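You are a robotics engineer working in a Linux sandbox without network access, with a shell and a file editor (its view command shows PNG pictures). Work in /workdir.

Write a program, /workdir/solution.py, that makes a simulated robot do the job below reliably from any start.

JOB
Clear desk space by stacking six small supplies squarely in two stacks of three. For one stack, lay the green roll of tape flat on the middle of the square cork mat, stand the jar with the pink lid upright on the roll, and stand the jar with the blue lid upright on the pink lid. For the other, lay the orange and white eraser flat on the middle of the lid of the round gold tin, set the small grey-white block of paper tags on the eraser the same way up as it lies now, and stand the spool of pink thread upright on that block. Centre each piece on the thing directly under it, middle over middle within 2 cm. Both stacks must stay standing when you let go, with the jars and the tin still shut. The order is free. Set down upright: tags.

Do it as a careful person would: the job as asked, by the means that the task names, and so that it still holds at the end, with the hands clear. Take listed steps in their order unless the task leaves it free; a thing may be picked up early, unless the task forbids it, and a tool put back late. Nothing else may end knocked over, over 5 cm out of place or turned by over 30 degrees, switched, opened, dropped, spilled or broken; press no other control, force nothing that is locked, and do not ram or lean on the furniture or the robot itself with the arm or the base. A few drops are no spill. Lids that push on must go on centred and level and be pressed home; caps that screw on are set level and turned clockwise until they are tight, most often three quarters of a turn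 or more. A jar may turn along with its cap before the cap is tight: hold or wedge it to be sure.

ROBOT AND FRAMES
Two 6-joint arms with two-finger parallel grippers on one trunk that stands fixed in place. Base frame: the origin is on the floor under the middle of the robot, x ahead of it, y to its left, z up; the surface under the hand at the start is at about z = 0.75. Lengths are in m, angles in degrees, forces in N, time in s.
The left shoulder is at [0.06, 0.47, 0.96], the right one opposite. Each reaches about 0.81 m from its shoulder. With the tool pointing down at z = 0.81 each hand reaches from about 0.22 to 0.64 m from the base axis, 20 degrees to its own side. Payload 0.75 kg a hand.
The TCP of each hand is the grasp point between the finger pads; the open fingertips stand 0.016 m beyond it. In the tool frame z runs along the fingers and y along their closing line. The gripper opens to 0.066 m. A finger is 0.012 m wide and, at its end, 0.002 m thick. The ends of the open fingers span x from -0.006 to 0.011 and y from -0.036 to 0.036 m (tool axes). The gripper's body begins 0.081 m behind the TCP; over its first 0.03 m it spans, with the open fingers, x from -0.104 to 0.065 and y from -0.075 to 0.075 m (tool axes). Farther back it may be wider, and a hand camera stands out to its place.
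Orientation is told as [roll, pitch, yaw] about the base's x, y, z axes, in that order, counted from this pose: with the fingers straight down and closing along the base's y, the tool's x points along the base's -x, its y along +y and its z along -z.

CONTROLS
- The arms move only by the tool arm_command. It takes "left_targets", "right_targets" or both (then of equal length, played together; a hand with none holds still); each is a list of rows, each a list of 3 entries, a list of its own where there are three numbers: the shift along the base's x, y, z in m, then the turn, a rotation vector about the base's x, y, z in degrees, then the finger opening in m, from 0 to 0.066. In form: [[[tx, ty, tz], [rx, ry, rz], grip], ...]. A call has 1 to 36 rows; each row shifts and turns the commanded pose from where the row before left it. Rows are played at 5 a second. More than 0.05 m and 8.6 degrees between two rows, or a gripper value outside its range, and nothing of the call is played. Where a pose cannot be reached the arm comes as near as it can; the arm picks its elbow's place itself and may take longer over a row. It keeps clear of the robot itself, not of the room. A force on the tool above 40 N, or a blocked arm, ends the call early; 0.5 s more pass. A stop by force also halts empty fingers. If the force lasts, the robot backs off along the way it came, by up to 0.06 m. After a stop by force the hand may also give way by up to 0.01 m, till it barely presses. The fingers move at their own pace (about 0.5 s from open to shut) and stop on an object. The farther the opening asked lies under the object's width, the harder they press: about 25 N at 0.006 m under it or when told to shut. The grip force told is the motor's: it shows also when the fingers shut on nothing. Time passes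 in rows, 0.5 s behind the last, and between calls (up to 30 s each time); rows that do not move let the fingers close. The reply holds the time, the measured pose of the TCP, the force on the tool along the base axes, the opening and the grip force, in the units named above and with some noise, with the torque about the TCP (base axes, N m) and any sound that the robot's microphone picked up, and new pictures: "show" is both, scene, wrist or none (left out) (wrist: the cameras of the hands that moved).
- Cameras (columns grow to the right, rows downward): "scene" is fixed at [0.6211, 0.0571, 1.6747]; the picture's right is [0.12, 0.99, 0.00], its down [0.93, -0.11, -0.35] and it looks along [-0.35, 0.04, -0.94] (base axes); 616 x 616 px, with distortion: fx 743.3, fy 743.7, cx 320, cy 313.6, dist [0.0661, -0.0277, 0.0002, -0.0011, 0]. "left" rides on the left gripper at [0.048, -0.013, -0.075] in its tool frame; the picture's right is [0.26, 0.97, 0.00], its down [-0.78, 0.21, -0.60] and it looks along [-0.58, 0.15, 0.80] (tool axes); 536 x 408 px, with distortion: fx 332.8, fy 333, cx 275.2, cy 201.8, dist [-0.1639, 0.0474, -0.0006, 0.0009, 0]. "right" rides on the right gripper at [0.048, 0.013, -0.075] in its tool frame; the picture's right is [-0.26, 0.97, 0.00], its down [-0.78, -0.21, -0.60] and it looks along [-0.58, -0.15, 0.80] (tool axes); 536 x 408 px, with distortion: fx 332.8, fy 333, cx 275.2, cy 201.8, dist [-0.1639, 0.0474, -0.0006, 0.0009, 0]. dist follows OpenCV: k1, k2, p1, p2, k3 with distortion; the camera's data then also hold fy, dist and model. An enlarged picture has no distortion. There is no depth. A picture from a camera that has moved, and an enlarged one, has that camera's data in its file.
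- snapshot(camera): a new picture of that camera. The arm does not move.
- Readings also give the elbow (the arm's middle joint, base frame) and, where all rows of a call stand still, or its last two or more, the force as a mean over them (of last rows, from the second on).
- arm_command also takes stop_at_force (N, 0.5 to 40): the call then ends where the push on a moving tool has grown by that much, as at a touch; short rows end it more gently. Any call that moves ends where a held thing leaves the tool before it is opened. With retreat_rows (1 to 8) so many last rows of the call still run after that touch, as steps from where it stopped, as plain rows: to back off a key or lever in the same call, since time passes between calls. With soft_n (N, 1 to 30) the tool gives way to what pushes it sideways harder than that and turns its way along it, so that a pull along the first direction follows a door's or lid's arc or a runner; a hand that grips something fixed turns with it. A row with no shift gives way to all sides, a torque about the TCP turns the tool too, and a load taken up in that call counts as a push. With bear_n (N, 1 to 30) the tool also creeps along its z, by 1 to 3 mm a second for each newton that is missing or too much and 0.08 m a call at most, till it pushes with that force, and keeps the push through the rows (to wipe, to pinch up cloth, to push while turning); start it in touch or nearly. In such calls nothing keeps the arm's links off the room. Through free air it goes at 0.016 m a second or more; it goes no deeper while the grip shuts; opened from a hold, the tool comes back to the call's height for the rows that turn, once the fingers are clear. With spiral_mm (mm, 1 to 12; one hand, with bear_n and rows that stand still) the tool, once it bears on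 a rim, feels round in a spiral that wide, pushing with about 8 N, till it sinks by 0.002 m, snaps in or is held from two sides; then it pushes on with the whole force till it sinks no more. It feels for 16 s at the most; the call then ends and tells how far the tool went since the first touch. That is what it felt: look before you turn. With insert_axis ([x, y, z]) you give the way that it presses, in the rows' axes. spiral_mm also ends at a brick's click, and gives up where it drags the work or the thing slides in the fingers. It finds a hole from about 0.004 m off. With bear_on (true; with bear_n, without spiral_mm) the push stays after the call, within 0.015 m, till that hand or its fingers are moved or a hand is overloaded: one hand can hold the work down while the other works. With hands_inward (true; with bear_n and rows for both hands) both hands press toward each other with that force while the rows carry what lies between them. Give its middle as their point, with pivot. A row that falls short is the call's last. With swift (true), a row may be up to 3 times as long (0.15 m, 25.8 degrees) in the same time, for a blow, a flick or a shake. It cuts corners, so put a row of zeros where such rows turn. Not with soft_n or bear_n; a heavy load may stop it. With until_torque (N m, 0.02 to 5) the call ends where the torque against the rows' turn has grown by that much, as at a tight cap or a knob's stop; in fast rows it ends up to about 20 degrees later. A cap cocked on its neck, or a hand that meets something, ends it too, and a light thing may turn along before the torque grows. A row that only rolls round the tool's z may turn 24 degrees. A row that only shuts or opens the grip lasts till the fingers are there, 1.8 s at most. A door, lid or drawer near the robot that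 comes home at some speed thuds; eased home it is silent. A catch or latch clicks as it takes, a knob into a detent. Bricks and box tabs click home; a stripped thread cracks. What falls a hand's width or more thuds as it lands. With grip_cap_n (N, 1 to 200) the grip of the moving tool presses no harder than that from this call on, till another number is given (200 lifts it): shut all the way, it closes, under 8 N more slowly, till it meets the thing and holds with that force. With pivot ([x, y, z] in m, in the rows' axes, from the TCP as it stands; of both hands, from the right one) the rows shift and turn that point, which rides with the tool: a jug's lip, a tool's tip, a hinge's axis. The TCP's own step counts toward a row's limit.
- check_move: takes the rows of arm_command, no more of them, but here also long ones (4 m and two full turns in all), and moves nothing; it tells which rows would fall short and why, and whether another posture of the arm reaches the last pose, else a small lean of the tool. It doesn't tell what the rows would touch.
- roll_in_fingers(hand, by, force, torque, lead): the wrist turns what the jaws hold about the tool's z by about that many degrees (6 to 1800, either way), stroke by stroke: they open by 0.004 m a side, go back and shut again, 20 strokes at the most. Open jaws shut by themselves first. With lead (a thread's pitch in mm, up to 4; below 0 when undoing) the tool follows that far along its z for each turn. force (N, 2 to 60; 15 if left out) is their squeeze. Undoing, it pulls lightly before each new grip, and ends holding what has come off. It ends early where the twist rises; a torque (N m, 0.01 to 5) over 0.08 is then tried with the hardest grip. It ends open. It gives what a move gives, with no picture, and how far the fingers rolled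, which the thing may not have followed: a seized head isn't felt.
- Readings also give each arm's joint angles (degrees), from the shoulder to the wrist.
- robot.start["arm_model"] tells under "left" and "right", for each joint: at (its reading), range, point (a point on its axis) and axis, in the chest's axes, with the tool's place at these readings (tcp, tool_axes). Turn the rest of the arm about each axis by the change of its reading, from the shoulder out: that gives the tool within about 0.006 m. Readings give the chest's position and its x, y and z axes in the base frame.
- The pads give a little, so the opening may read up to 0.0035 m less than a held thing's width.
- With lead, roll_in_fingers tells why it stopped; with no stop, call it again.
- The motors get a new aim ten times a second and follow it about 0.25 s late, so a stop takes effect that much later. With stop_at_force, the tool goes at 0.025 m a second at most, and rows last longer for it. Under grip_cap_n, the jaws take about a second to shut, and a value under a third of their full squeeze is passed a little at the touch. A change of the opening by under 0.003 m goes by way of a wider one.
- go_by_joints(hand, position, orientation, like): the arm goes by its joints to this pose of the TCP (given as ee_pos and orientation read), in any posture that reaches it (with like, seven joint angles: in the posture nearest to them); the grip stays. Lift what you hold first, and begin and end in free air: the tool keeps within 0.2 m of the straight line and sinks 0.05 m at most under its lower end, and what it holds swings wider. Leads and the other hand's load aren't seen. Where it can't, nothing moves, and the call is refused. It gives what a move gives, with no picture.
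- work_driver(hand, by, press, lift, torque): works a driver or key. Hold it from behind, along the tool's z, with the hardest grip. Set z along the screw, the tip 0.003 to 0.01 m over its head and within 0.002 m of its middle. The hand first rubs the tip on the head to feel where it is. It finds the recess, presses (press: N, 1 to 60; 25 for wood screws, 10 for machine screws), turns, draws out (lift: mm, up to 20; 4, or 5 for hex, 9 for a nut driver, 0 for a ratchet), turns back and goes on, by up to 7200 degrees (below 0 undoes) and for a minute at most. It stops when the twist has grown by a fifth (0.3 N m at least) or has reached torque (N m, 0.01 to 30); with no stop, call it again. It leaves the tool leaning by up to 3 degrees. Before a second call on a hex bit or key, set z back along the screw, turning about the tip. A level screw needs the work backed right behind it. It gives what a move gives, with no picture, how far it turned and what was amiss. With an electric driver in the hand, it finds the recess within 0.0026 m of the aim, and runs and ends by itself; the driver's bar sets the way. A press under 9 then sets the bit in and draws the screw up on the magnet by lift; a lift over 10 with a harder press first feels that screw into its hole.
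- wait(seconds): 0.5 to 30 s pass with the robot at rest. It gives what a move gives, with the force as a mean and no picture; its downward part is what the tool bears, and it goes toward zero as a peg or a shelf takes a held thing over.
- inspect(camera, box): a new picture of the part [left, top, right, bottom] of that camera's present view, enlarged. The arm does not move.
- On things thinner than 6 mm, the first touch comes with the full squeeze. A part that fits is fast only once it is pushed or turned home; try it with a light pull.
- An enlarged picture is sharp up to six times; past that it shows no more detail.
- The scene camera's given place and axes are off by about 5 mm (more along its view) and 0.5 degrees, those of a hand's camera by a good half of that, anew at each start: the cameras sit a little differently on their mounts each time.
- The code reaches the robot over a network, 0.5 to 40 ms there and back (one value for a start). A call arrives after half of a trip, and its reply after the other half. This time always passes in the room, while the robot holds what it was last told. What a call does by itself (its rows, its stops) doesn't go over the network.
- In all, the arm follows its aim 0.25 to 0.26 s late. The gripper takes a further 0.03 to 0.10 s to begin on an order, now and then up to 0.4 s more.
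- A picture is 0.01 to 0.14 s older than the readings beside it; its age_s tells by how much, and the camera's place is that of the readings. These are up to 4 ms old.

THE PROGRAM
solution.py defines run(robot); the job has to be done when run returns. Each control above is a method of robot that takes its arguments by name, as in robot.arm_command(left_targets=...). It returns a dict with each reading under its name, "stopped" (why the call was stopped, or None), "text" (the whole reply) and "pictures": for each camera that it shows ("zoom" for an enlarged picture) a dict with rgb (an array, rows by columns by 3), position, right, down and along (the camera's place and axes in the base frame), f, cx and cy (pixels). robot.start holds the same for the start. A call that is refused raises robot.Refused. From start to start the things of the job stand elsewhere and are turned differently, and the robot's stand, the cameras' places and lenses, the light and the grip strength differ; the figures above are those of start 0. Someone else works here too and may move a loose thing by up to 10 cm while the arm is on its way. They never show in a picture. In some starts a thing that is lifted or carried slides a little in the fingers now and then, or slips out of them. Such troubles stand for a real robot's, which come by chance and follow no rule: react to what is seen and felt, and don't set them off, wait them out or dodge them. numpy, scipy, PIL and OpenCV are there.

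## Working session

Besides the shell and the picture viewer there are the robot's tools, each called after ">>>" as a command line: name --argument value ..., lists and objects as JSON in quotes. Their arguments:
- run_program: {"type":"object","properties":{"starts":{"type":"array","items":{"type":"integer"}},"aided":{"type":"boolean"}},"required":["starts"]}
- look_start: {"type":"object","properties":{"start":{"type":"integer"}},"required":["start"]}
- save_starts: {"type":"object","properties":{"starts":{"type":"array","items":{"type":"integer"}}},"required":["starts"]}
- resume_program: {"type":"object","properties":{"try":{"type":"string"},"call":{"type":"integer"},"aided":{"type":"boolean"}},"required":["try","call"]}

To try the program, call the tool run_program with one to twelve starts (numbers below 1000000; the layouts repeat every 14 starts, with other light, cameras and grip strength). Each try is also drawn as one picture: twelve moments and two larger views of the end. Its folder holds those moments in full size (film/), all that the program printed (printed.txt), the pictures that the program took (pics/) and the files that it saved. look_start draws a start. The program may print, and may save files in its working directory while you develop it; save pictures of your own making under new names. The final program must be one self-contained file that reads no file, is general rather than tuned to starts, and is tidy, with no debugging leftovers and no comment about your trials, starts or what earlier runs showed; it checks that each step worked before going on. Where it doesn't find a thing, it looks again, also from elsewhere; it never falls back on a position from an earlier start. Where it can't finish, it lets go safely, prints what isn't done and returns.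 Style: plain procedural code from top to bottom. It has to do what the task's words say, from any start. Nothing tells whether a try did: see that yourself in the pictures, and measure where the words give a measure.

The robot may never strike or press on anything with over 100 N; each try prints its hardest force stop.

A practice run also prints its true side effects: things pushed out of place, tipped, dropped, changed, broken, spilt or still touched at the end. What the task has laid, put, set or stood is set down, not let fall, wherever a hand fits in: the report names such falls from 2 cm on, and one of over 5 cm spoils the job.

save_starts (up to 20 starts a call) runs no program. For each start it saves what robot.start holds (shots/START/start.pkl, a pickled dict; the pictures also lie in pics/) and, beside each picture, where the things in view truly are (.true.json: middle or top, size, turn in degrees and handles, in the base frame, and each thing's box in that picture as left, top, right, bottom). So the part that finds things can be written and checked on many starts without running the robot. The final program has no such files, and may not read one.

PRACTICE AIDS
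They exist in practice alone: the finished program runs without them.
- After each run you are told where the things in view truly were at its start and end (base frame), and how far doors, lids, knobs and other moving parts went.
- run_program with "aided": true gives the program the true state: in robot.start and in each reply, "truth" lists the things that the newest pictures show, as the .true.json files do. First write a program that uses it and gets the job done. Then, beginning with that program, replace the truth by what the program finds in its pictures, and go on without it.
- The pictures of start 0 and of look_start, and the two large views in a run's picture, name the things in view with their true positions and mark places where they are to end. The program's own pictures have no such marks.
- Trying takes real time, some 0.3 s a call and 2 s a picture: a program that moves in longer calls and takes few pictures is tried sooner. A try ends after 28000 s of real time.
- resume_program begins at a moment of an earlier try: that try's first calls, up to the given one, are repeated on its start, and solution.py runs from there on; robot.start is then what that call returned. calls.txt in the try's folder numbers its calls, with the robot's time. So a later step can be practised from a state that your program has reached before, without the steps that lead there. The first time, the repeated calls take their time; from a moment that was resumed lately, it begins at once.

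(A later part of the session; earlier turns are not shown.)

View /workdir/dev/a.png

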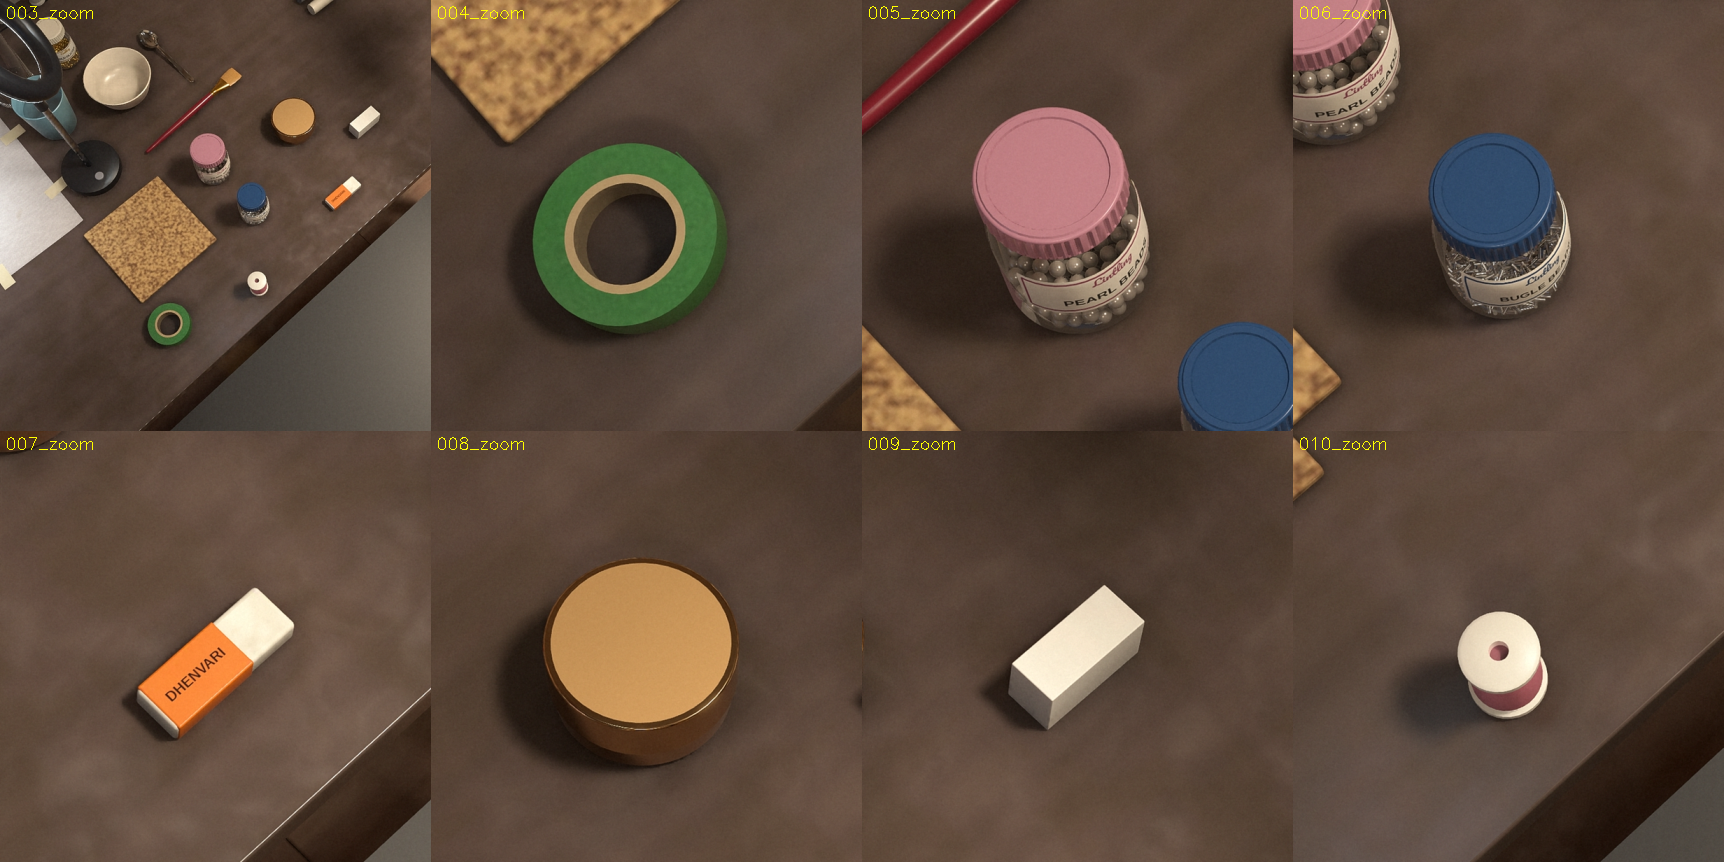

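View /workdir/dev/b.png

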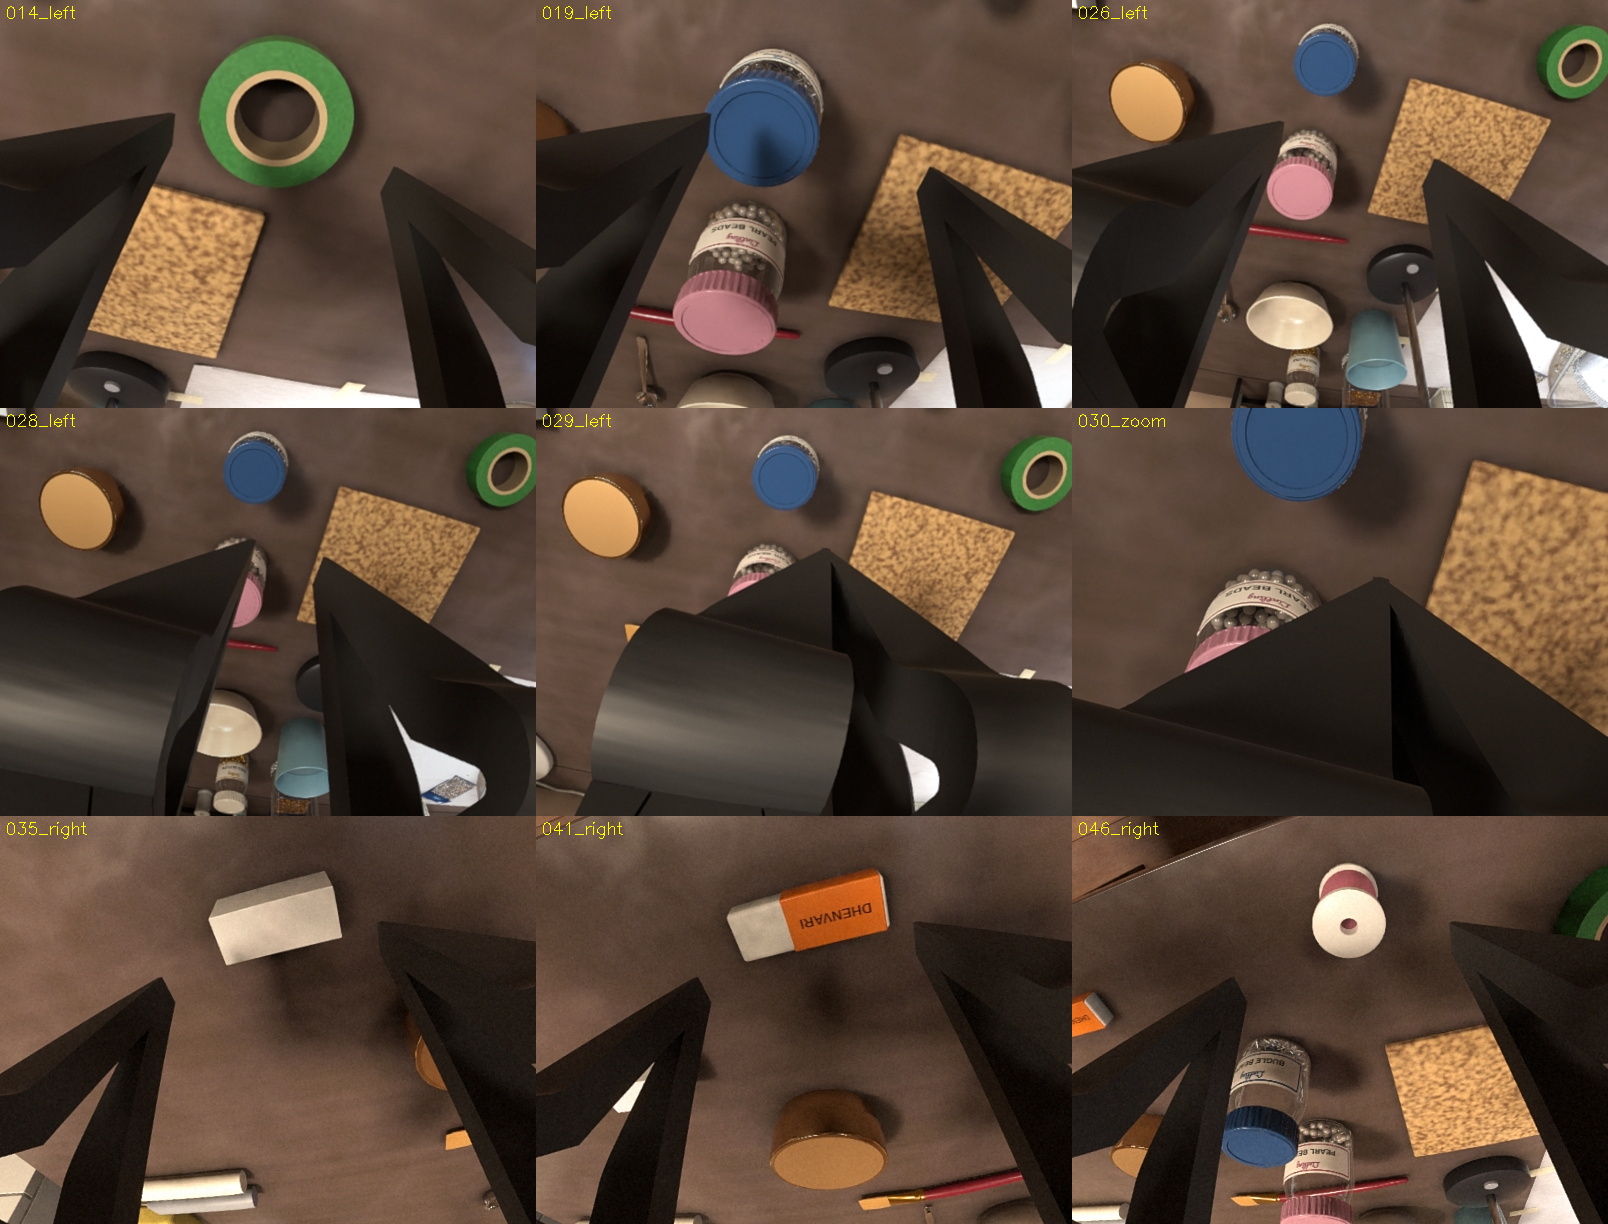

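```bash
cd /workdir; cat > solution.py <<'E'
import numpy as np, pickle
from scipy.spatial.transform import Rotation as Ro
LOG=[]
def run(robot):
    cmd={h:(np.array(robot.start[h+'_ee_pos']),Ro.from_euler('xyz',robot.start[h+'_orientation'],degrees=True)) for h in ('left','right')}
    LOG.append(('start','',robot.start,None))
    def move(h,p,e=(0,0,0),g=0.066,show=None,tag='',v=0.03,hold=1):
        p=np.array(p,float); R=Ro.from_euler('xyz',e,degrees=True)
        d=p-cmd[h][0]; rv=(R*cmd[h][1].inv()).as_rotvec(degrees=True)
        n=min(34,int(1.57*max(np.linalg.norm(d)/v,np.linalg.norm(rv)/8))+1)
        s=np.diff(0.5-0.5*np.cos(np.linspace(0,np.pi,n+1)))
        rows=[[list(map(float,d*k)),list(map(float,rv*k)),g] for k in s]+[[[0,0,0],[0,0,0],g]]*hold
        kw={h+'_targets':rows}
        if show: kw['show']=show
        r=robot.arm_command(**kw); cmd[h]=(p,R)
        if r['stopped'] or 'short' in r['text']: print(tag,r['text'])
        LOG.append((tag,h,r,(p,e))); return r
    move('left',(0.28,0.55,1.05)); r=move('right',(0.28,-0.5,1.05),show='scene')
    for h,sg in (('left',1),('right',-1)):
        r=robot.go_by_joints(hand=h,position=[0.3,sg*0.45,1.0],orientation=[0,0,0]); cmd[h]=(np.array([0.3,sg*0.45,1.0]),Ro.identity())
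        LOG.append(('joints',h,r,(cmd[h][0],(0,0,0)))); print(r['text'][:700])
        print(robot.check_move(**{h+'_targets':[[[0.6,0,0],[0,0,0],0.066]]})['text'])
        print(robot.check_move(**{h+'_targets':[[[0.01,0,0],[0,0,0],0.066]]})['text'])
        for (x,y,yaw,lean) in [(0.36,0.25,0,0),(0.36,0.2,-45,0),(0.36,0.2,-90,0),(0.45,0.14,-40,15),(0.33,0.05,-60,15),(0.47,0.0,-45,30)]:
            e=(0,-lean,sg*yaw); p=np.array([x,sg*y,0.97])
            move(h,p,e,show='wrist',tag='hi')
            p[2]=0.9; move(h,p,e,show='wrist',tag='lo',v=0.015)
            if yaw in (-45,-40):
                r=robot.wait(seconds=3); LOG.append(('wait',h,r,(p.copy(),e)))
                for ax in range(3):
                    for k,dd in enumerate([1,1,1,1,1,-1,-1,-1,-1,-1,-1,-1,-1,1,1,1]):
                        if lean==15 and h=='left': continue
                        v=np.zeros(3); v[ax]=dd*0.004
                        p=p+Ro.from_euler('z',sg*yaw,degrees=True).apply(v)
                        move(h,p,e,tag='s%d'%ax,v=0.004,show='wrist' if k in (4,12) and lean!=15 else None)
            p[2]=0.97; move(h,p,e,show='wrist',tag='up')
        move(h,(0.4,sg*0.12,0.93),(0,-10,-sg*45))
        for g in (0.066,0.055,0.04,0.022,0.0):
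            move(h,(0.4,sg*0.12,0.93),(0,-10,-sg*45),g=g,show='wrist',tag='grip',hold=4)
        move(h,(0.28,sg*0.52,1.05))
    pickle.dump(LOG,open('log.pkl','wb'))
E
```

```text
(no output)
```

>>> run_program --starts '[0,4,6]' --aided true

```text
start 0: the program ran to its end; ended at 410 s after 304 calls; force stops 0; side effects: none; picture: runs/003_start0/film.png
truly, at the start (base frame, m): insulating tape middle [0.409, 0.301, 0.759], turned 84.0 degrees; cork drying mat top [0.47, 0.174, 0.755], turned 3.0 degrees; pearl bead jar middle [0.508, 0.025, 0.788], turned -90.0 degrees; bugle bead jar middle [0.408, 0.025, 0.783], turned -90.0 degrees; pearl bead jar lid middle [0.508, 0.025, 0.823], turned -90.0 degrees; eraser middle [0.287, -0.004, 0.756], turned -90.0 degrees; candle tin lid middle [0.477, -0.125, 0.774], turned -90.0 degrees; price tag pad middle [0.382, -0.091, 0.762], turned -90.0 degrees; thread spool middle [0.358, 0.172, 0.771], turned 178.0 degrees; bugle bead jar lid middle [0.408, 0.025, 0.813], turned -90.0 degrees; gold candle tin middle [0.477, -0.125, 0.765], turned -90.0 degrees; ring light middle [0.641, 0.164, 0.955], turned -90.0 degrees; wide glue brush middle [0.615, -0.018, 0.756], turned -86.0 degrees; cork drying mat middle [0.47, 0.174, 0.753], turned 3.0 degrees; ring light key middle [0.617, 0.17, 0.772], slid to -0.0 (shut 0.0, open 0.002)
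truly, at the end (base frame, m): insulating tape middle [0.409, 0.301, 0.759], turned 84.0 degrees; cork drying mat top [0.47, 0.174, 0.755], turned 3.0 degrees; pearl bead jar middle [0.508, 0.025, 0.788], turned -90.0 degrees; bugle bead jar middle [0.408, 0.025, 0.783], turned -90.0 degrees; pearl bead jar lid middle [0.508, 0.025, 0.823], turned -90.0 degrees; eraser middle [0.287, -0.004, 0.756], turned -90.0 degrees; candle tin lid middle [0.477, -0.125, 0.774], turned -90.0 degrees; price tag pad middle [0.382, -0.091, 0.762], turned -90.0 degrees; thread spool middle [0.358, 0.172, 0.771], turned 178.0 degrees
truly, parts that move: ring light key slides from 0 (shut) to 2 (open) mm: -0 at the start, -0 to -0 on the way, -0 at the end
time_s: 10.3
left_ee_pos: [0.2994, 0.4511, 1.0014]
left_orientation: [-0.3, -0.1, 0.1]
left_contact_force: [-0.3, 0.7, 7.2]
left_ft_torque: [-0.04, 0.34, 0.01]
left_grip_width: 0.066
left_grip_force: 0.1
left_joint angles: [4.3, -21.4, 0.0, 122.9, 0.3, 78.4, 4.4]
left_elbow: [0.006, 0.4739, 1.2609]
right_ee_pos: [0.281, -0.4987, 1.0528]
right_orientation: [1.0, 0.7, -0.1]
right_contact_force: [3.4, 1.6, -6.0]
right_ft_torque: [-0.15, -0.28, -0.05]
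right_grip_width: 0.066
right_grip_force: 0.0
right_joint angles: [-8.2, -25.2, 0.0, 116.0, 0.9, 90.1, -8.2]
right_elbow: [-0.0131, -0.459, 1.2569]
chest position: [-0.0002, 0.0002, 0.9601]
chest axes: [[1.0, 0.0, 0.0], [0.0, 1.0, 0.0], [0.0, 0.0, 
left hand would fall short: row 1 (row 1: the arm is stretched; short by 0.284 m and 0.0 degrees; no clear posture reaches the last pose from here)
every row is in reach
time_s: 183.9
left_ee_pos: [0.2805, 0.5191, 1.0409]
left_orientation: [-0.6, 1.5, -0.1]
left_contact_force: [3.4, 0.5, -6.8]
left_ft_torque: [0.01, -0.23, 0.02]
left_grip_width: 0.0656
left_grip_force: 0.1
left_joint angles: [-12.8, -24.0, 0.0, 117.4, 0.2, 88.3, -12.9]
left_elbow: [-0.0061, 0.4549, 1.2581]
right_ee_pos: [0.2993, -0.4511, 1.0017]
right_orientation: [0.1, 0.0, -0.2]
right_contact_force: [0.7, -0.8, 5.8]
right_ft_torque: [0.04, 0.28, 0.02]
right_grip_width: 0.066
right_grip_force: 0.0
right_joint angles: [4.5, -21.4, 0.0, 122.8, 0.1, 78.6, 4.6]
right_elbow: [0.0059, -0.4741, 1.2609]
chest position: [-0.0002, 0.0002, 0.9601]
chest axes: [[1.0, 0.0, 0.0], [0.0, 1.0, 0.0], [0.0, 0
right hand would fall short: row 1 (row 1: the arm is stretched; short by 0.284 m and 0.0 degrees; no clear posture reaches the last pose from here)
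every row is in reach

start 4: the program ran to its end; ended at 414 s after 304 calls; force stops 0; side effects: none; picture: runs/003_start4/film.png
truly, at the start (base frame, m): insulating tape middle [0.401, 0.268, 0.759], turned 149.0 degrees; cork drying mat top [0.488, 0.125, 0.755], turned -90.0 degrees; pearl bead jar middle [0.507, -0.025, 0.788], turned -90.0 degrees; bugle bead jar middle [0.407, -0.025, 0.783], turned -90.0 degrees; pearl bead jar lid middle [0.507, -0.025, 0.823], turned -90.0 degrees; eraser middle [0.397, -0.14, 0.756], turned -90.0 degrees; candle tin lid middle [0.477, -0.175, 0.774], turned -90.0 degrees; price tag pad middle [0.405, -0.259, 0.762], turned -90.0 degrees; thread spool middle [0.321, -0.059, 0.771], turned -70.0 degrees; bugle bead jar lid middle [0.407, -0.025, 0.813], turned -90.0 degrees; cork drying mat middle [0.488, 0.125, 0.753], turned -90.0 degrees; ring light middle [0.641, 0.114, 0.955], turned -90.0 degrees; gold candle tin middle [0.477, -0.175, 0.765], turned -90.0 degrees; ring light key middle [0.617, 0.12, 0.772], slid to -0.0 (shut 0.0, open 0.002); wide glue brush middle [0.615, -0.068, 0.756], turned -86.0 degrees
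truly, at the end (base frame, m): insulating tape middle [0.401, 0.268, 0.759], turned 149.0 degrees; cork drying mat top [0.488, 0.125, 0.755], turned -90.0 degrees; pearl bead jar middle [0.507, -0.025, 0.788], turned -90.0 degrees; bugle bead jar middle [0.407, -0.025, 0.783], turned -90.0 degrees; pearl bead jar lid middle [0.507, -0.025, 0.823], turned -90.0 degrees; eraser middle [0.397, -0.14, 0.756], turned -90.0 degrees; candle tin lid middle [0.477, -0.175, 0.774], turned -90.0 degrees; price tag pad middle [0.405, -0.259, 0.762], turned -90.0 degrees; thread spool middle [0.321, -0.059, 0.771], turned -70.0 degrees
truly, parts that move: ring light key slides from 0 (shut) to 2 (open) mm: -0 at the start, -0 to -0 on the way, -0 at the end
time_s: 10.9
left_ee_pos: [0.2993, 0.4511, 1.0013]
left_orientation: [-0.4, 0.0, 0.2]
left_contact_force: [0.0, 0.8, 5.8]
left_ft_torque: [-0.07, 0.39, 0.02]
left_grip_width: 0.066
left_grip_force: 0.0
left_joint angles: [4.2, -21.4, 0.0, 123.0, 0.4, 78.4, 4.2]
left_elbow: [0.0061, 0.4741, 1.261]
right_ee_pos: [0.2813, -0.4994, 1.0509]
right_orientation: [0.8, 0.4, 0.0]
right_contact_force: [10.3, 0.3, 2.9]
right_ft_torque: [-0.11, -0.21, -0.04]
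right_grip_width: 0.066
right_grip_force: 0.1
right_joint angles: [-8.3, -25.3, 0.0, 116.5, 0.7, 89.5, -8.3]
right_elbow: [-0.014, -0.459, 1.2571]
chest position: [-0.0, 0.0001, 0.9599]
chest axes: [[1.0, 0.0, 0.0], [0.0, 1.0, 0.0], [0.0, 0.0, 1.0]]
left hand would fall short: row 1 (row 1: the arm is stretched; short by 0.284 m and 0.0 degrees; no clear posture reaches the last pose from here)
every row is in reach
time_s: 185.7
left_ee_pos: [0.2799, 0.5197, 1.041]
left_orientation: [-0.4, 1.3, 0.1]
left_contact_force: [4.2, -0.1, -7.1]
left_ft_torque: [0.01, -0.4, 0.02]
left_grip_width: 0.066
left_grip_force: 0.1
left_joint angles: [-12.8, -24.3, 0.0, 117.6, 0.0, 88.1, -12.7]
left_elbow: [-0.007, 0.455, 1.2579]
right_ee_pos: [0.2994, -0.4509, 1.0018]
right_orientation: [0.2, 0.0, 0.0]
right_contact_force: [0.9, -1.5, 5.8]
right_ft_torque: [0.06, 0.39, 0.02]
right_grip_width: 0.066
right_grip_force: 0.1
right_joint angles: [4.4, -21.4, 0.0, 122.8, 0.3, 78.6, 4.2]
right_elbow: [0.0061, -0.4739, 1.2609]
chest position: [-0.0, 0.0001, 0.9599]
chest axes: [[1.0, 0.0, 0.0], [0.0, 1.0, 0.0], [0.0, 0.0, 1.0]]
right hand would fall short: row 1 (row 1: the arm is stretched; short by 0.284 m and 0.0 degrees; no clear posture reaches the last pose from here)
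every row is in reach

start 6: the program ran to its end; ended at 409 s after 304 calls; force stops 0; side effects: none; picture: runs/003_start6/film.png
truly, at the start (base frame, m): insulating tape middle [0.313, 0.248, 0.759], turned -51.0 degrees; cork drying mat top [0.488, 0.175, 0.755], turned -90.0 degrees; pearl bead jar middle [0.507, 0.025, 0.788], turned -90.0 degrees; bugle bead jar middle [0.407, 0.025, 0.783], turned -90.0 degrees; pearl bead jar lid middle [0.507, 0.025, 0.823], turned -90.0 degrees; eraser middle [0.291, -0.01, 0.756], turned -90.0 degrees; candle tin lid middle [0.478, -0.125, 0.774], turned -90.0 degrees; price tag pad middle [0.409, -0.111, 0.762], turned -90.0 degrees; thread spool middle [0.318, 0.092, 0.771], turned 4.0 degrees; ring light middle [0.641, 0.164, 0.955], turned -90.0 degrees; bugle bead jar lid middle [0.407, 0.025, 0.813], turned -90.0 degrees; cork drying mat middle [0.488, 0.175, 0.753], turned -90.0 degrees; gold candle tin middle [0.478, -0.125, 0.765], turned -90.0 degrees; ring light key middle [0.617, 0.17, 0.772], slid to -0.0 (shut 0.0, open 0.002); brush water cup middle [0.755, 0.162, 0.793], turned -90.0 degrees; wide glue brush middle [0.615, -0.018, 0.756], turned -86.0 degrees
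truly, at the end (base frame, m): insulating tape middle [0.313, 0.248, 0.759], turned -51.0 degrees; cork drying mat top [0.488, 0.175, 0.755], turned -90.0 degrees; pearl bead jar middle [0.507, 0.025, 0.788], turned -90.0 degrees; bugle bead jar middle [0.407, 0.025, 0.783], turned -90.0 degrees; pearl bead jar lid middle [0.507, 0.025, 0.823], turned -90.0 degrees; eraser middle [0.291, -0.01, 0.756], turned -90.0 degrees; candle tin lid middle [0.478, -0.125, 0.774], turned -90.0 degrees; price tag pad middle [0.409, -0.111, 0.762], turned -90.0 degrees; thread spool middle [0.318, 0.092, 0.771], turned 4.0 degrees
truly, parts that move: ring light key slides from 0 (shut) to 2 (open) mm: -0 at the start, -0 to -0 on the way, -0 at the end
time_s: 10.5
left_ee_pos: [0.2991, 0.451, 1.0015]
left_orientation: [-0.1, -0.2, 0.0]
left_contact_force: [-0.1, 0.8, 5.5]
left_ft_torque: [-0.05, 0.34, -0.03]
left_grip_width: 0.0661
left_grip_force: 0.1
left_joint angles: [4.5, -21.5, 0.0, 123.0, 0.1, 78.3, 4.5]
left_elbow: [0.0051, 0.4739, 1.2611]
right_ee_pos: [0.2804, -0.4991, 1.0532]
right_orientation: [0.9, 0.6, -0.1]
right_contact_force: [2.3, 1.7, -5.3]
right_ft_torque: [-0.19, -0.31, -0.04]
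right_grip_width: 0.0661
right_grip_force: 0.0
right_joint angles: [-8.3, -25.4, 0.0, 116.1, 0.8, 90.1, -8.3]
right_elbow: [-0.0139, -0.459, 1.256]
chest position: [0.0001, 0.0001, 0.9599]
chest axes: [[1.0, 0.0, 0.0], [0.0, 1.0, 0.0], [0.0, 0.0
left hand would fall short: row 1 (row 1: the arm is stretched; short by 0.284 m and 0.0 degrees; no clear posture reaches the last pose from here)
every row is in reach
time_s: 183.7
left_ee_pos: [0.2791, 0.5194, 1.0409]
left_orientation: [-0.5, 1.7, -0.3]
left_contact_force: [3.3, -1.5, -6.9]
left_ft_torque: [0.1, -0.24, 0.02]
left_grip_width: 0.0658
left_grip_force: 0.0
left_joint angles: [-12.8, -24.3, 0.0, 117.6, 0.1, 88.4, -13.1]
left_elbow: [-0.0071, 0.4551, 1.2581]
right_ee_pos: [0.2991, -0.451, 1.0018]
right_orientation: [0.1, -0.1, 0.0]
right_contact_force: [0.4, -0.2, 6.2]
right_ft_torque: [0.07, 0.31, 0.01]
right_grip_width: 0.0661
right_grip_force: 0.0
right_joint angles: [4.5, -21.5, 0.0, 122.9, 0.1, 78.5, 4.5]
right_elbow: [0.0061, -0.4739, 1.2609]
chest position: [0.0001, 0.0001, 0.9599]
chest axes: [[1.0, 0.0, 0.0], [0.0, 1.0, 0.0], [0.0, 0.
right hand would fall short: row 1 (row 1: the arm is stretched; short by 0.284 m and 0.0 degrees; no clear posture reaches the last pose from here)
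every row is in reach
```

```bash
cd /workdir; ls runs
```

```text
002_start9
003_start0
003_start4
003_start6
```

```bash
cd /workdir; cat > dev/fric.py <<'E'
import pickle,sys,numpy as np
from scipy.spatial.transform import Rotation as Ro
np.set_printoptions(suppress=True,precision=2,linewidth=200)
R0=np.diag([-1.,1,-1])
def fk(m,q):
    P=np.array(m['point'])+[0,0,0.96]; A=np.array(m['axis']); R=np.eye(3); t=np.zeros(3); ax=[];pt=[]
    for i,j in enumerate([0,1,3,4,5,6]):
        a=A[j]/np.linalg.norm(A[j]); ax.append(R@a); pt.append(R@P[j]+t)
        r=Ro.from_rotvec(a*(q[i]-np.radians(m['at'][j]))).as_matrix()
        t=t+R@(P[j]-r@P[j]); R=R@r
    p=R@(np.array(m['tcp'])+[0,0,0.96])+t; Rt=R@np.array(m['tool_axes']).T
    J=np.array([np.r_[np.cross(a,p-o),a] for a,o in zip(ax,pt)]).T
    return p,Rt,J
def jq(r,h): return np.radians(np.delete(r[h+'_joint angles'],2))
if __name__=='__main__':
  L=pickle.load(open(sys.argv[1]+'/log.pkl','rb')); M=L[0][2]['arm_model']
  for tag,h,r,c in L[1:]:
    if h!=sys.argv[2]: continue
    p,R,J=fk(M[h],jq(r,h))
    e=np.r_[c[0]-r[h+'_ee_pos'],(Ro.from_euler('xyz',c[1],degrees=True)*Ro.from_euler('xyz',r[h+'_orientation'],degrees=True).inv()).as_rotvec()]
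    el=Ro.from_euler('z',-c[1][2],degrees=True).apply(e[:3])
    print(tag,*(c[0]*1000).round().astype(int),*c[1][1:],'|',*(el*1000).round(1),'|',*np.degrees(np.linalg.solve(J,e)).round(2),'|',r[h+'_contact_force'][2])
E
python3 dev/fric.py runs/003_start0 right
```

```text
 280 -500 1050 0 0 | -1.0 -1.4 -2.5 | 0.39 -0.78 1.04 -0.87 -1.2 0.28 | -6.6
joints 300 -450 1000 0 0 | 0.7 1.1 -1.7 | 0.33 0.23 0.14 -0.1 -0.37 0.15 | 5.8
hi 360 -250 970 0 0 | 1.8 2.1 4.7 | 0.12 -0.23 -0.65 -0.03 0.16 -0.07 | -4.4
lo 360 -250 900 0 0 | -0.2 0.1 0.5 | 0.05 -0.19 0.16 -0.04 -0.19 -0.13 | 4.9
up 360 -250 970 0 0 | 2.1 1.4 16.4 | -0.03 -2.12 -0.56 0.02 0.18 -0.2 | -8.9
hi 360 -200 970 0 45 | 3.0 1.2 4.5 | 0.18 -0.25 -0.54 0.04 -0.1 -0.43 | -3.4
lo 360 -200 900 0 45 | 0.8 -0.1 1.0 | -0.01 -0.13 -0.02 0.02 -0.15 -0.12 | 6.4
wait 360 -200 900 0 45 | 1.3 -0.0 1.8 | -0.0 -0.23 -0.04 0.03 -0.23 -0.12 | 4.3
s0 363 -197 900 0 45 | 5.1 -0.3 5.5 | -0.03 -0.2 -0.89 0.06 0.09 -0.15 | -0.7
s0 366 -194 900 0 45 | 4.5 -0.1 5.1 | 0.0 -0.2 -0.79 0.05 0.1 -0.12 | -0.7
s0 368 -192 900 0 45 | 4.4 -0.1 5.5 | -0.01 -0.26 -0.78 0.05 0.14 -0.13 | -0.6
s0 371 -189 900 0 45 | 4.0 0.1 6.1 | 0.03 -0.37 -0.73 0.05 0.2 -0.1 | -2.1
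s0 374 -186 900 0 45 | 3.7 0.1 5.9 | 0.03 -0.33 -0.75 0.04 0.28 -0.09 | -1.3
s0 371 -189 900 0 45 | 1.1 0.2 7.1 | 0.01 -1.0 0.04 0.05 -0.04 -0.11 | 2.1
s0 368 -192 900 0 45 | 1.0 0.0 11.0 | 0.02 -1.72 0.32 -0.03 -0.2 -0.07 | 1.2
s0 366 -194 900 0 45 | 2.3 -0.1 15.8 | -0.01 -2.36 0.23 0.01 -0.17 -0.12 | -3.7
s0 363 -197 900 0 45 | 2.4 -0.4 16.0 | -0.05 -2.43 0.26 0.01 -0.23 -0.16 | -1.6
s0 360 -200 900 0 45 | 2.9 -0.4 14.3 | -0.04 -2.16 0.16 0.01 -0.31 -0.14 | -2.9
s0 357 -203 900 0 45 | 2.5 -0.6 15.2 | -0.07 -2.31 0.18 0.01 -0.17 -0.18 | -3.0
s0 354 -206 900 0 45 | 2.3 -0.4 14.3 | -0.05 -2.21 0.19 0.01 -0.18 -0.15 | -1.0
s0 352 -208 900 0 45 | 1.9 -0.6 14.1 | -0.08 -2.27 0.29 0.01 -0.23 -0.19 | -2.3
s0 354 -206 900 0 45 | 5.1 -0.5 13.3 | -0.04 -1.61 -0.52 0.0 0.03 -0.14 | -6.6
s0 357 -203 900 0 45 | 4.6 -0.4 9.2 | -0.05 -0.89 -0.68 0.08 0.17 -0.19 | -4.3
s0 360 -200 900 0 45 | 4.0 -0.4 5.1 | -0.04 -0.24 -0.75 0.04 0.19 -0.16 | -1.5
s1 357 -197 900 0 45 | 2.8 0.8 4.4 | 0.12 -0.39 -0.36 0.04 -0.05 0.1 | -1.2
s1 354 -194 900 0 45 | 2.6 1.6 4.4 | 0.22 -0.42 -0.32 0.04 -0.06 0.2 | 1.2
s1 352 -192 900 0 45 | 2.5 1.5 4.5 | 0.22 -0.44 -0.31 0.03 -0.05 0.2 | 2.0
s1 349 -189 900 0 45 | 2.7 1.6 4.4 | 0.22 -0.4 -0.34 0.02 -0.05 0.21 | 2.1
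s1 346 -186 900 0 45 | 2.6 1.5 4.4 | 0.22 -0.41 -0.33 0.01 -0.06 0.21 | 2.4
s1 349 -189 900 0 45 | 2.5 -0.9 4.6 | -0.13 -0.45 -0.32 0.01 -0.03 -0.13 | 2.6
s1 352 -192 900 0 45 | 2.5 -1.4 4.8 | -0.19 -0.46 -0.34 0.01 0.0 -0.2 | 0.2
s1 354 -194 900 0 45 | 2.5 -1.6 4.5 | -0.23 -0.43 -0.33 0.02 -0.04 -0.34 | 1.3
s1 357 -197 900 0 45 | 2.6 -1.9 4.9 | -0.27 -0.44 -0.39 0.03 0.03 -0.28 | 2.6
s1 360 -200 900 0 45 | 2.6 -1.8 4.9 | -0.25 -0.44 -0.39 0.04 0.04 -0.27 | 0.9
s1 363 -203 900 0 45 | 2.5 -1.5 4.8 | -0.21 -0.45 -0.37 0.05 0.01 -0.33 | -1.0
s1 366 -206 900 0 45 | 2.7 -1.4 4.6 | -0.19 -0.4 -0.39 0.06 -0.01 -0.22 | -0.4
s1 368 -208 900 0 45 | 2.7 -2.0 4.7 | -0.28 -0.4 -0.41 0.06 0.01 -0.31 | 2.3
s1 366 -206 900 0 45 | 2.8 0.8 4.7 | 0.11 -0.41 -0.4 0.07 0.01 0.08 | -0.5
s1 363 -203 900 0 45 | 2.5 1.3 4.6 | 0.18 -0.47 -0.29 0.06 -0.04 0.15 | 3.2
s1 360 -200 900 0 45 | 2.3 1.2 4.9 | 0.17 -0.51 -0.28 0.05 -0.0 0.14 | 0.6
s2 360 -200 904 0 45 | 3.5 0.4 8.9 | 0.04 -0.9 -0.57 0.07 0.27 0.01 | -2.1
s2 360 -200 908 0 45 | 4.2 0.1 11.3 | 0.01 -1.2 -0.64 0.09 0.24 -0.03 | -4.9
s2 360 -200 912 0 45 | 4.7 -0.1 14.1 | 0.02 -1.59 -0.66 0.01 0.25 0.02 | -5.4
s2 360 -200 916 0 45 | 4.8 0.1 16.0 | 0.05 -1.9 -0.6 0.02 0.2 0.03 | -6.8
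s2 360 -200 920 0 45 | 5.4 -0.1 18.5 | 0.01 -2.17 -0.74 0.04 0.31 -0.01 | -8.3
s2 360 -200 916 0 45 | 3.8 -0.0 14.0 | 0.02 -1.82 -0.28 0.02 -0.1 0.01 | -2.3
s2 360 -200 912 0 45 | 1.3 0.4 10.1 | 0.02 -1.44 -0.0 0.08 0.04 -0.01 | 2.1
s2 360 -200 908 0 45 | 0.8 0.1 7.2 | -0.0 -1.1 0.12 0.06 -0.11 -0.03 | 2.7
s2 360 -200 904 0 45 | 0.6 0.2 4.8 | 0.01 -0.77 0.13 0.05 -0.16 -0.01 | 3.8
s2 360 -200 900 0 45 | 0.1 0.1 1.9 | 0.01 -0.43 0.24 0.03 -0.31 -0.0 | 5.7
s2 360 -200 896 0 45 | 0.4 0.3 1.3 | 0.04 -0.22 0.05 0.02 -0.13 0.03 | 5.4
s2 360 -200 892 0 45 | 1.2 0.1 2.1 | 0.01 -0.22 -0.12 0.02 -0.06 -0.0 | 5.4
s2 360 -200 888 0 45 | 1.1 0.1 2.2 | 0.01 -0.26 -0.09 0.02 -0.05 -0.0 | 5.5
s2 360 -200 892 0 45 | 2.6 0.2 6.6 | 0.03 -0.58 -0.56 0.04 0.44 0.01 | 0.7
s2 360 -200 896 0 45 | 4.5 -0.1 10.3 | -0.02 -1.0 -0.73 0.08 0.34 -0.06 | -3.4
s2 360 -200 900 0 45 | 5.4 -0.2 13.1 | -0.04 -1.39 -0.76 0.11 0.26 -0.09 | -4.7
up 360 -200 970 0 45 | 4.5 0.1 19.2 | 0.02 -2.01 -1.07 0.04 0.38 0.01 | -8.2
hi 360 -200 970 0 90 | 1.8 -2.1 16.2 | 0.0 -1.92 -0.57 -0.02 0.08 -0.12 | -7.4
lo 360 -200 900 0 90 | -0.5 0.6 1.0 | -0.0 -0.38 0.36 0.02 -0.26 -0.11 | 5.2
up 360 -200 970 0 90 | 2.0 -2.2 18.8 | 0.01 -2.23 -0.66 -0.01 0.2 -0.12 | -8.3
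hi 450 -140 970 -15 40 | 2.6 -0.8 8.5 | -0.02 -0.6 -0.52 -0.21 -0.08 0.46 | -1.3
lo 450 -140 900 -15 40 | 0.9 -0.8 3.3 | 0.0 -0.47 0.22 -0.31 -0.45 0.38 | 6.2
wait 450 -140 900 -15 40 | 1.6 -0.8 5.1 | 0.01 -0.53 -0.03 -0.32 -0.24 0.39 | 5.0
s0 453 -137 900 -15 40 | 4.4 -0.8 7.2 | 0.0 -0.36 -0.7 -0.32 -0.04 0.39 | -1.4
s0 456 -135 900 -15 40 | 5.2 -1.0 7.8 | -0.02 -0.25 -1.0 -0.31 0.15 0.36 | -1.4
s0 459 -132 900 -15 40 | 4.5 -0.8 7.8 | 0.01 -0.35 -0.82 -0.31 0.07 0.39 | -0.9
s0 462 -130 900 -15 40 | 4.0 -1.0 8.0 | -0.03 -0.45 -0.68 -0.27 0.03 0.22 | -1.1
s0 465 -127 900 -15 40 | 4.1 -1.3 8.6 | -0.06 -0.54 -0.63 -0.26 -0.03 0.19 | -1.0
s0 462 -130 900 -15 40 | 1.6 -0.7 10.6 | 0.01 -1.21 0.12 -0.28 -0.21 0.27 | 2.9
s0 459 -132 900 -15 40 | 2.4 -0.9 17.0 | -0.06 -1.97 0.2 -0.14 -0.22 0.13 | 0.9
s0 456 -135 900 -15 40 | 2.7 -0.5 22.5 | -0.01 -2.71 0.38 -0.16 -0.27 0.18 | -1.8
s0 453 -137 900 -15 40 | 3.9 -0.6 22.9 | -0.02 -2.66 0.19 -0.15 -0.33 0.17 | -1.9
s0 450 -140 900 -15 40 | 3.6 -0.3 23.1 | 0.02 -2.75 0.27 -0.17 -0.32 0.22 | -2.2
s0 447 -143 900 -15 40 | 3.1 -0.5 22.5 | -0.01 -2.78 0.41 -0.16 -0.43 0.18 | -2.8
s0 444 -145 900 -15 40 | 3.4 -0.0 21.6 | 0.05 -2.62 0.28 -0.18 -0.36 0.26 | -2.0
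s0 441 -148 900 -15 40 | 3.0 -0.0 21.6 | 0.05 -2.7 0.38 -0.18 -0.38 0.26 | -2.6
s0 444 -145 900 -15 40 | 5.2 -0.1 19.6 | 0.04 -2.03 -0.34 -0.17 -0.13 0.24 | -6.6
s0 447 -143 900 -15 40 | 4.7 -0.2 14.1 | 0.02 -1.26 -0.56 -0.17 0.01 0.22 | -3.7
s0 450 -140 900 -15 40 | 4.2 -0.6 8.6 | -0.02 -0.55 -0.66 -0.15 0.01 0.18 | -0.9
s1 447 -137 900 -15 40 | 4.4 1.0 8.5 | 0.21 -0.52 -0.7 -0.33 0.02 0.4 | -0.9
s1 445 -134 900 -15 40 | 4.1 0.8 8.3 | 0.18 -0.55 -0.61 -0.33 -0.04 0.38 | -0.6
s1 442 -131 900 -15 40 | 4.4 1.2 8.1 | 0.23 -0.48 -0.67 -0.36 -0.04 0.44 | -1.3
s1 440 -128 900 -15 40 | 4.3 1.3 7.9 | 0.2 -0.47 -0.66 -0.24 -0.07 0.33 | -2.6
s1 437 -125 900 -15 40 | 4.2 1.8 7.8 | 0.27 -0.48 -0.62 -0.27 -0.09 0.42 | 0.6
s1 440 -128 900 -15 40 | 4.1 -0.3 8.0 | -0.03 -0.53 -0.56 -0.08 -0.1 0.1 | 0.8
s1 442 -131 900 -15 40 | 3.7 -0.7 8.1 | -0.08 -0.62 -0.45 -0.05 -0.13 0.04 | 1.3
s1 445 -134 900 -15 40 | 3.4 -1.0 8.0 | -0.11 -0.65 -0.37 -0.03 -0.18 0.0 | 2.0
s1 447 -137 900 -15 40 | 3.4 -1.2 7.9 | -0.09 -0.65 -0.35 -0.15 -0.2 0.1 | 0.6
s1 450 -140 900 -15 40 | 3.2 -1.6 7.9 | -0.15 -0.68 -0.3 -0.12 -0.22 0.02 | 1.2
s1 453 -143 900 -15 40 | 3.1 -1.8 8.2 | -0.17 -0.71 -0.31 -0.1 -0.18 -0.01 | 1.3
s1 455 -146 900 -15 40 | 3.1 -2.0 8.2 | -0.19 -0.72 -0.3 -0.08 -0.18 -0.04 | 0.7
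s1 458 -149 900 -15 40 | 2.8 -1.5 8.2 | -0.14 -0.77 -0.21 -0.08 -0.22 0.02 | 0.4
s1 455 -146 900 -15 40 | 2.8 1.4 7.9 | 0.21 -0.75 -0.18 -0.16 -0.27 0.31 | 1.0
s1 453 -143 900 -15 40 | 2.6 1.0 8.1 | 0.21 -0.8 -0.14 -0.3 -0.26 0.39 | -0.4
s1 450 -140 900 -15 40 | 2.8 1.3 8.1 | 0.25 -0.76 -0.2 -0.32 -0.24 0.44 | 1.7
s2 450 -140 904 -15 40 | 4.1 1.4 12.5 | 0.26 -1.09 -0.51 -0.32 -0.0 0.45 | -2.3
s2 450 -140 908 -15 40 | 4.7 1.2 15.5 | 0.23 -1.43 -0.5 -0.31 -0.07 0.41 | -4.0
s2 450 -140 912 -15 40 | 5.0 1.1 18.1 | 0.23 -1.71 -0.52 -0.31 -0.06 0.41 | -6.0
s2 450 -140 916 -15 40 | 5.6 1.1 21.0 | 0.22 -1.98 -0.63 -0.31 0.01 0.39 | -6.1
s2 450 -140 920 -15 40 | 6.5 0.8 24.2 | 0.19 -2.22 -0.85 -0.3 0.17 0.36 | -8.4
s2 450 -140 916 -15 40 | 4.7 0.6 19.1 | 0.16 -1.93 -0.33 -0.29 -0.24 0.33 | -1.0
s2 450 -140 912 -15 40 | 3.2 0.7 14.3 | 0.17 -1.57 -0.01 -0.3 -0.42 0.34 | 0.9
s2 450 -140 908 -15 40 | 2.2 0.5 11.3 | 0.15 -1.25 -0.0 -0.29 -0.25 0.31 | 2.8
s2 450 -140 904 -15 40 | 1.6 0.7 8.1 | 0.18 -0.96 0.13 -0.3 -0.37 0.35 | 4.2
s2 450 -140 900 -15 40 | 0.6 0.8 5.1 | 0.18 -0.7 0.25 -0.31 -0.35 0.36 | 6.2
s2 450 -140 896 -15 40 | 0.7 0.5 3.6 | 0.15 -0.47 0.15 -0.3 -0.28 0.32 | 5.6
s2 450 -140 892 -15 40 | 1.2 0.3 3.4 | 0.13 -0.37 0.02 -0.29 -0.25 0.3 | 6.2
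s2 450 -140 888 -15 40 | 1.5 0.3 2.7 | 0.13 -0.27 -0.0 -0.3 -0.33 0.31 | 5.8
s2 450 -140 892 -15 40 | 2.6 0.6 7.1 | 0.16 -0.59 -0.34 -0.31 0.03 0.35 | 0.9
s2 450 -140 896 -15 40 | 4.3 0.2 11.7 | 0.11 -0.97 -0.57 -0.29 0.04 0.28 | -2.2
s2 450 -140 900 -15 40 | 5.9 0.4 15.7 | 0.14 -1.28 -0.8 -0.3 0.08 0.32 | -4.8
up 450 -140 970 -15 40 | 3.6 0.2 26.8 | 0.07 -2.68 -0.53 -0.13 -0.1 0.13 | -8.5
hi 330 -50 970 -15 60 | 3.3 0.4 20.9 | 0.08 -2.05 -0.53 -0.04 -0.13 -0.06 | -6.6
lo 330 -50 900 -15 60 | 1.2 0.7 2.3 | 0.07 -0.34 0.2 0.06 -0.56 -0.07 | 6.3
up 330 -50 970 -15 60 | 4.2 -0.0 26.4 | 0.04 -2.41 -1.03 -0.04 0.43 -0.0 | -8.8
hi 470 0 970 -30 45 | 2.0 -2.1 10.6 | -0.23 -0.76 -0.27 0.08 -0.28 -0.03 | 1.1
lo 470 0 900 -30 45 | 1.5 -1.6 6.5 | -0.19 -0.46 -0.25 0.16 0.1 -0.05 | 5.5
wait 470 0 900 -30 45 | 2.2 -1.2 7.9 | -0.15 -0.45 -0.52 0.13 0.26 -0.0 | 4.8
s0 473 3 900 -30 45 | 4.2 -1.3 11.6 | -0.23 -0.49 -1.04 0.36 0.4 -0.35 | -1.2
s0 476 6 900 -30 45 | 4.0 -1.1 10.5 | -0.21 -0.37 -1.06 0.35 0.4 -0.31 | -1.1
s0 478 8 900 -30 45 | 4.1 -1.4 10.7 | -0.25 -0.42 -0.96 0.42 0.25 -0.48 | -0.9
s0 481 11 900 -30 45 | 4.6 -1.6 10.8 | -0.28 -0.29 -1.22 0.44 0.37 -0.52 | -0.9
s0 484 14 900 -30 45 | 2.7 -1.6 11.7 | -0.25 -0.71 -0.64 0.42 0.31 -0.48 | -0.9
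s0 481 11 900 -30 45 | 2.0 -1.6 17.5 | -0.23 -1.67 0.19 0.33 -0.15 -0.4 | 1.9
s0 478 8 900 -30 45 | 3.4 -1.1 27.5 | -0.19 -2.62 0.25 0.29 -0.16 -0.29 | -1.8
s0 476 6 900 -30 45 | 5.3 -0.6 33.7 | -0.14 -3.05 -0.05 0.21 -0.02 -0.21 | -2.3
s0 473 3 900 -30 45 | 4.8 0.1 32.3 | -0.06 -3.04 0.17 0.15 -0.25 -0.09 | -3.0
s0 470 0 900 -30 45 | 5.2 0.6 32.0 | -0.01 -2.96 0.04 0.12 -0.2 -0.03 | -2.3
s0 467 -3 900 -30 45 | 4.4 0.9 31.4 | 0.01 -2.96 0.07 0.2 -0.03 -0.17 | -2.5
s0 464 -6 900 -30 45 | 4.3 1.3 31.5 | 0.05 -3.06 0.22 0.16 -0.18 -0.1 | -2.9
s0 462 -8 900 -30 45 | 4.4 1.7 30.8 | 0.09 -2.98 0.17 0.12 -0.21 -0.03 | -3.0
s0 464 -6 900 -30 45 | 6.7 1.3 28.3 | 0.0 -2.15 -0.93 0.32 0.34 -0.36 | -5.8
s0 467 -3 900 -30 45 | 5.0 0.9 18.7 | -0.01 -1.24 -0.91 0.27 0.32 -0.3 | -3.1
s0 470 0 900 -30 45 | 3.7 0.6 11.0 | -0.07 -0.48 -0.98 0.47 0.42 -0.55 | -0.1
s1 467 3 900 -30 45 | 3.8 1.9 11.6 | 0.12 -0.48 -1.11 0.13 0.57 -0.06 | 1.2
s1 464 6 900 -30 45 | 4.0 1.9 11.4 | 0.09 -0.44 -1.14 0.29 0.55 -0.21 | -1.0
s1 462 8 900 -30 45 | 4.2 2.5 11.4 | 0.14 -0.43 -1.12 0.22 0.43 -0.12 | -0.8
s1 459 11 900 -30 45 | 4.0 2.2 11.1 | 0.16 -0.43 -1.05 0.06 0.38 0.01 | -0.2
s1 456 14 900 -30 45 | 4.0 2.3 11.4 | 0.17 -0.46 -1.06 0.04 0.41 0.03 | -1.2
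s1 459 11 900 -30 45 | 3.8 -1.3 11.4 | -0.24 -0.59 -0.83 0.39 0.27 -0.48 | 0.4
s1 462 8 900 -30 45 | 3.4 -1.6 11.3 | -0.28 -0.74 -0.51 0.45 -0.02 -0.64 | 2.0
s1 464 6 900 -30 45 | 2.5 -1.1 11.5 | -0.2 -0.86 -0.36 0.37 0.07 -0.41 | 4.2
s1 467 3 900 -30 45 | 2.6 -1.7 12.1 | -0.27 -0.95 -0.28 0.41 -0.02 -0.5 | 3.9
s1 470 0 900 -30 45 | 2.5 -2.0 13.2 | -0.3 -1.05 -0.32 0.45 0.12 -0.56 | 2.9
s1 473 -3 900 -30 45 | 3.1 -2.0 14.4 | -0.31 -1.07 -0.49 0.46 0.22 -0.58 | 3.4
s1 476 -6 900 -30 45 | 2.8 -1.8 14.5 | -0.27 -1.19 -0.25 0.35 0.01 -0.53 | 0.9
s1 478 -8 900 -30 45 | 2.5 -1.4 15.1 | -0.25 -1.27 -0.22 0.5 0.06 -0.63 | 2.5
s1 476 -6 900 -30 45 | 2.7 2.0 15.2 | 0.14 -1.2 -0.37 0.16 0.16 -0.13 | 1.8
s1 473 -3 900 -30 45 | 3.0 1.3 15.3 | 0.06 -1.15 -0.5 0.2 0.22 -0.24 | 1.7
s1 470 0 900 -30 45 | 3.4 1.8 15.5 | 0.09 -1.08 -0.66 0.24 0.32 -0.17 | -0.3
s2 470 0 904 -30 45 | 4.9 0.7 20.0 | -0.01 -1.34 -0.92 0.19 0.34 -0.15 | -3.4
s2 470 0 908 -30 45 | 5.7 0.7 23.7 | -0.06 -1.62 -1.06 0.41 0.44 -0.46 | -4.6
s2 470 0 912 -30 45 | 6.0 0.8 26.7 | -0.05 -1.9 -1.05 0.36 0.41 -0.42 | -5.3
s2 470 0 916 -30 45 | 5.7 0.9 28.3 | -0.03 -2.15 -0.85 0.31 0.26 -0.37 | -5.4
s2 470 0 920 -30 45 | 4.9 0.8 29.2 | -0.03 -2.41 -0.5 0.29 0.08 -0.35 | -6.1
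s2 470 0 916 -30 45 | 3.9 0.5 24.2 | -0.05 -2.0 -0.4 0.3 0.07 -0.26 | 0.1
s2 470 0 912 -30 45 | 2.7 0.1 19.5 | -0.05 -1.74 -0.07 0.19 -0.11 -0.16 | 0.9
s2 470 0 908 -30 45 | 2.1 -0.1 16.8 | -0.08 -1.55 0.02 0.24 -0.1 -0.21 | 2.9
s2 470 0 904 -30 45 | 2.5 0.3 14.8 | -0.05 -1.26 -0.14 0.23 -0.12 -0.17 | 2.5
s2 470 0 900 -30 45 | 3.0 0.3 12.6 | -0.02 -0.86 -0.53 0.12 0.19 -0.07 | 4.1
s2 470 0 896 -30 45 | 1.5 -0.2 8.5 | -0.07 -0.7 -0.15 0.19 0.03 -0.15 | 5.4
s2 470 0 892 -30 45 | 0.7 -0.1 5.5 | -0.06 -0.56 0.12 0.19 -0.19 -0.12 | 5.5
s2 470 0 888 -30 45 | 1.3 -0.4 5.7 | -0.1 -0.46 -0.09 0.23 -0.07 -0.19 | 5.7
s2 470 0 892 -30 45 | 2.3 0.0 10.5 | -0.06 -0.69 -0.57 0.21 0.44 -0.17 | 2.6
s2 470 0 896 -30 45 | 3.8 0.3 15.6 | -0.06 -1.04 -0.75 0.29 0.36 -0.25 | -0.9
s2 470 0 900 -30 45 | 5.0 0.5 20.2 | -0.09 -1.34 -1.0 0.49 0.5 -0.53 | -2.1
up 470 0 970 -30 45 | 3.7 0.4 36.2 | -0.1 -2.89 -0.81 0.41 0.24 -0.57 | -9.3
 400 -120 930 -10 45 | 1.6 -0.6 21.1 | -0.1 -2.48 -0.02 0.07 0.2 -0.04 | -2.5
grip 400 -120 930 -10 45 | 2.0 -0.6 21.0 | -0.1 -2.41 -0.12 0.07 0.23 -0.04 | -3.2
grip 400 -120 930 -10 45 | 2.9 -0.5 21.4 | -0.09 -2.33 -0.32 0.07 0.26 -0.03 | -0.1
grip 400 -120 930 -10 45 | 3.0 -0.4 21.2 | -0.07 -2.3 -0.34 0.06 0.24 -0.01 | -2.4
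grip 400 -120 930 -10 45 | 3.1 -0.3 21.0 | -0.06 -2.27 -0.36 0.06 0.22 -0.0 | -2.2
grip 400 -120 930 -10 45 | 3.3 -0.0 20.8 | -0.03 -2.23 -0.38 0.06 0.21 0.03 | -2.1
 280 -520 1050 0 0 | 1.9 -1.0 9.3 | -0.11 -0.82 -1.18 -0.04 0.36 -0.11 | -8.8
```

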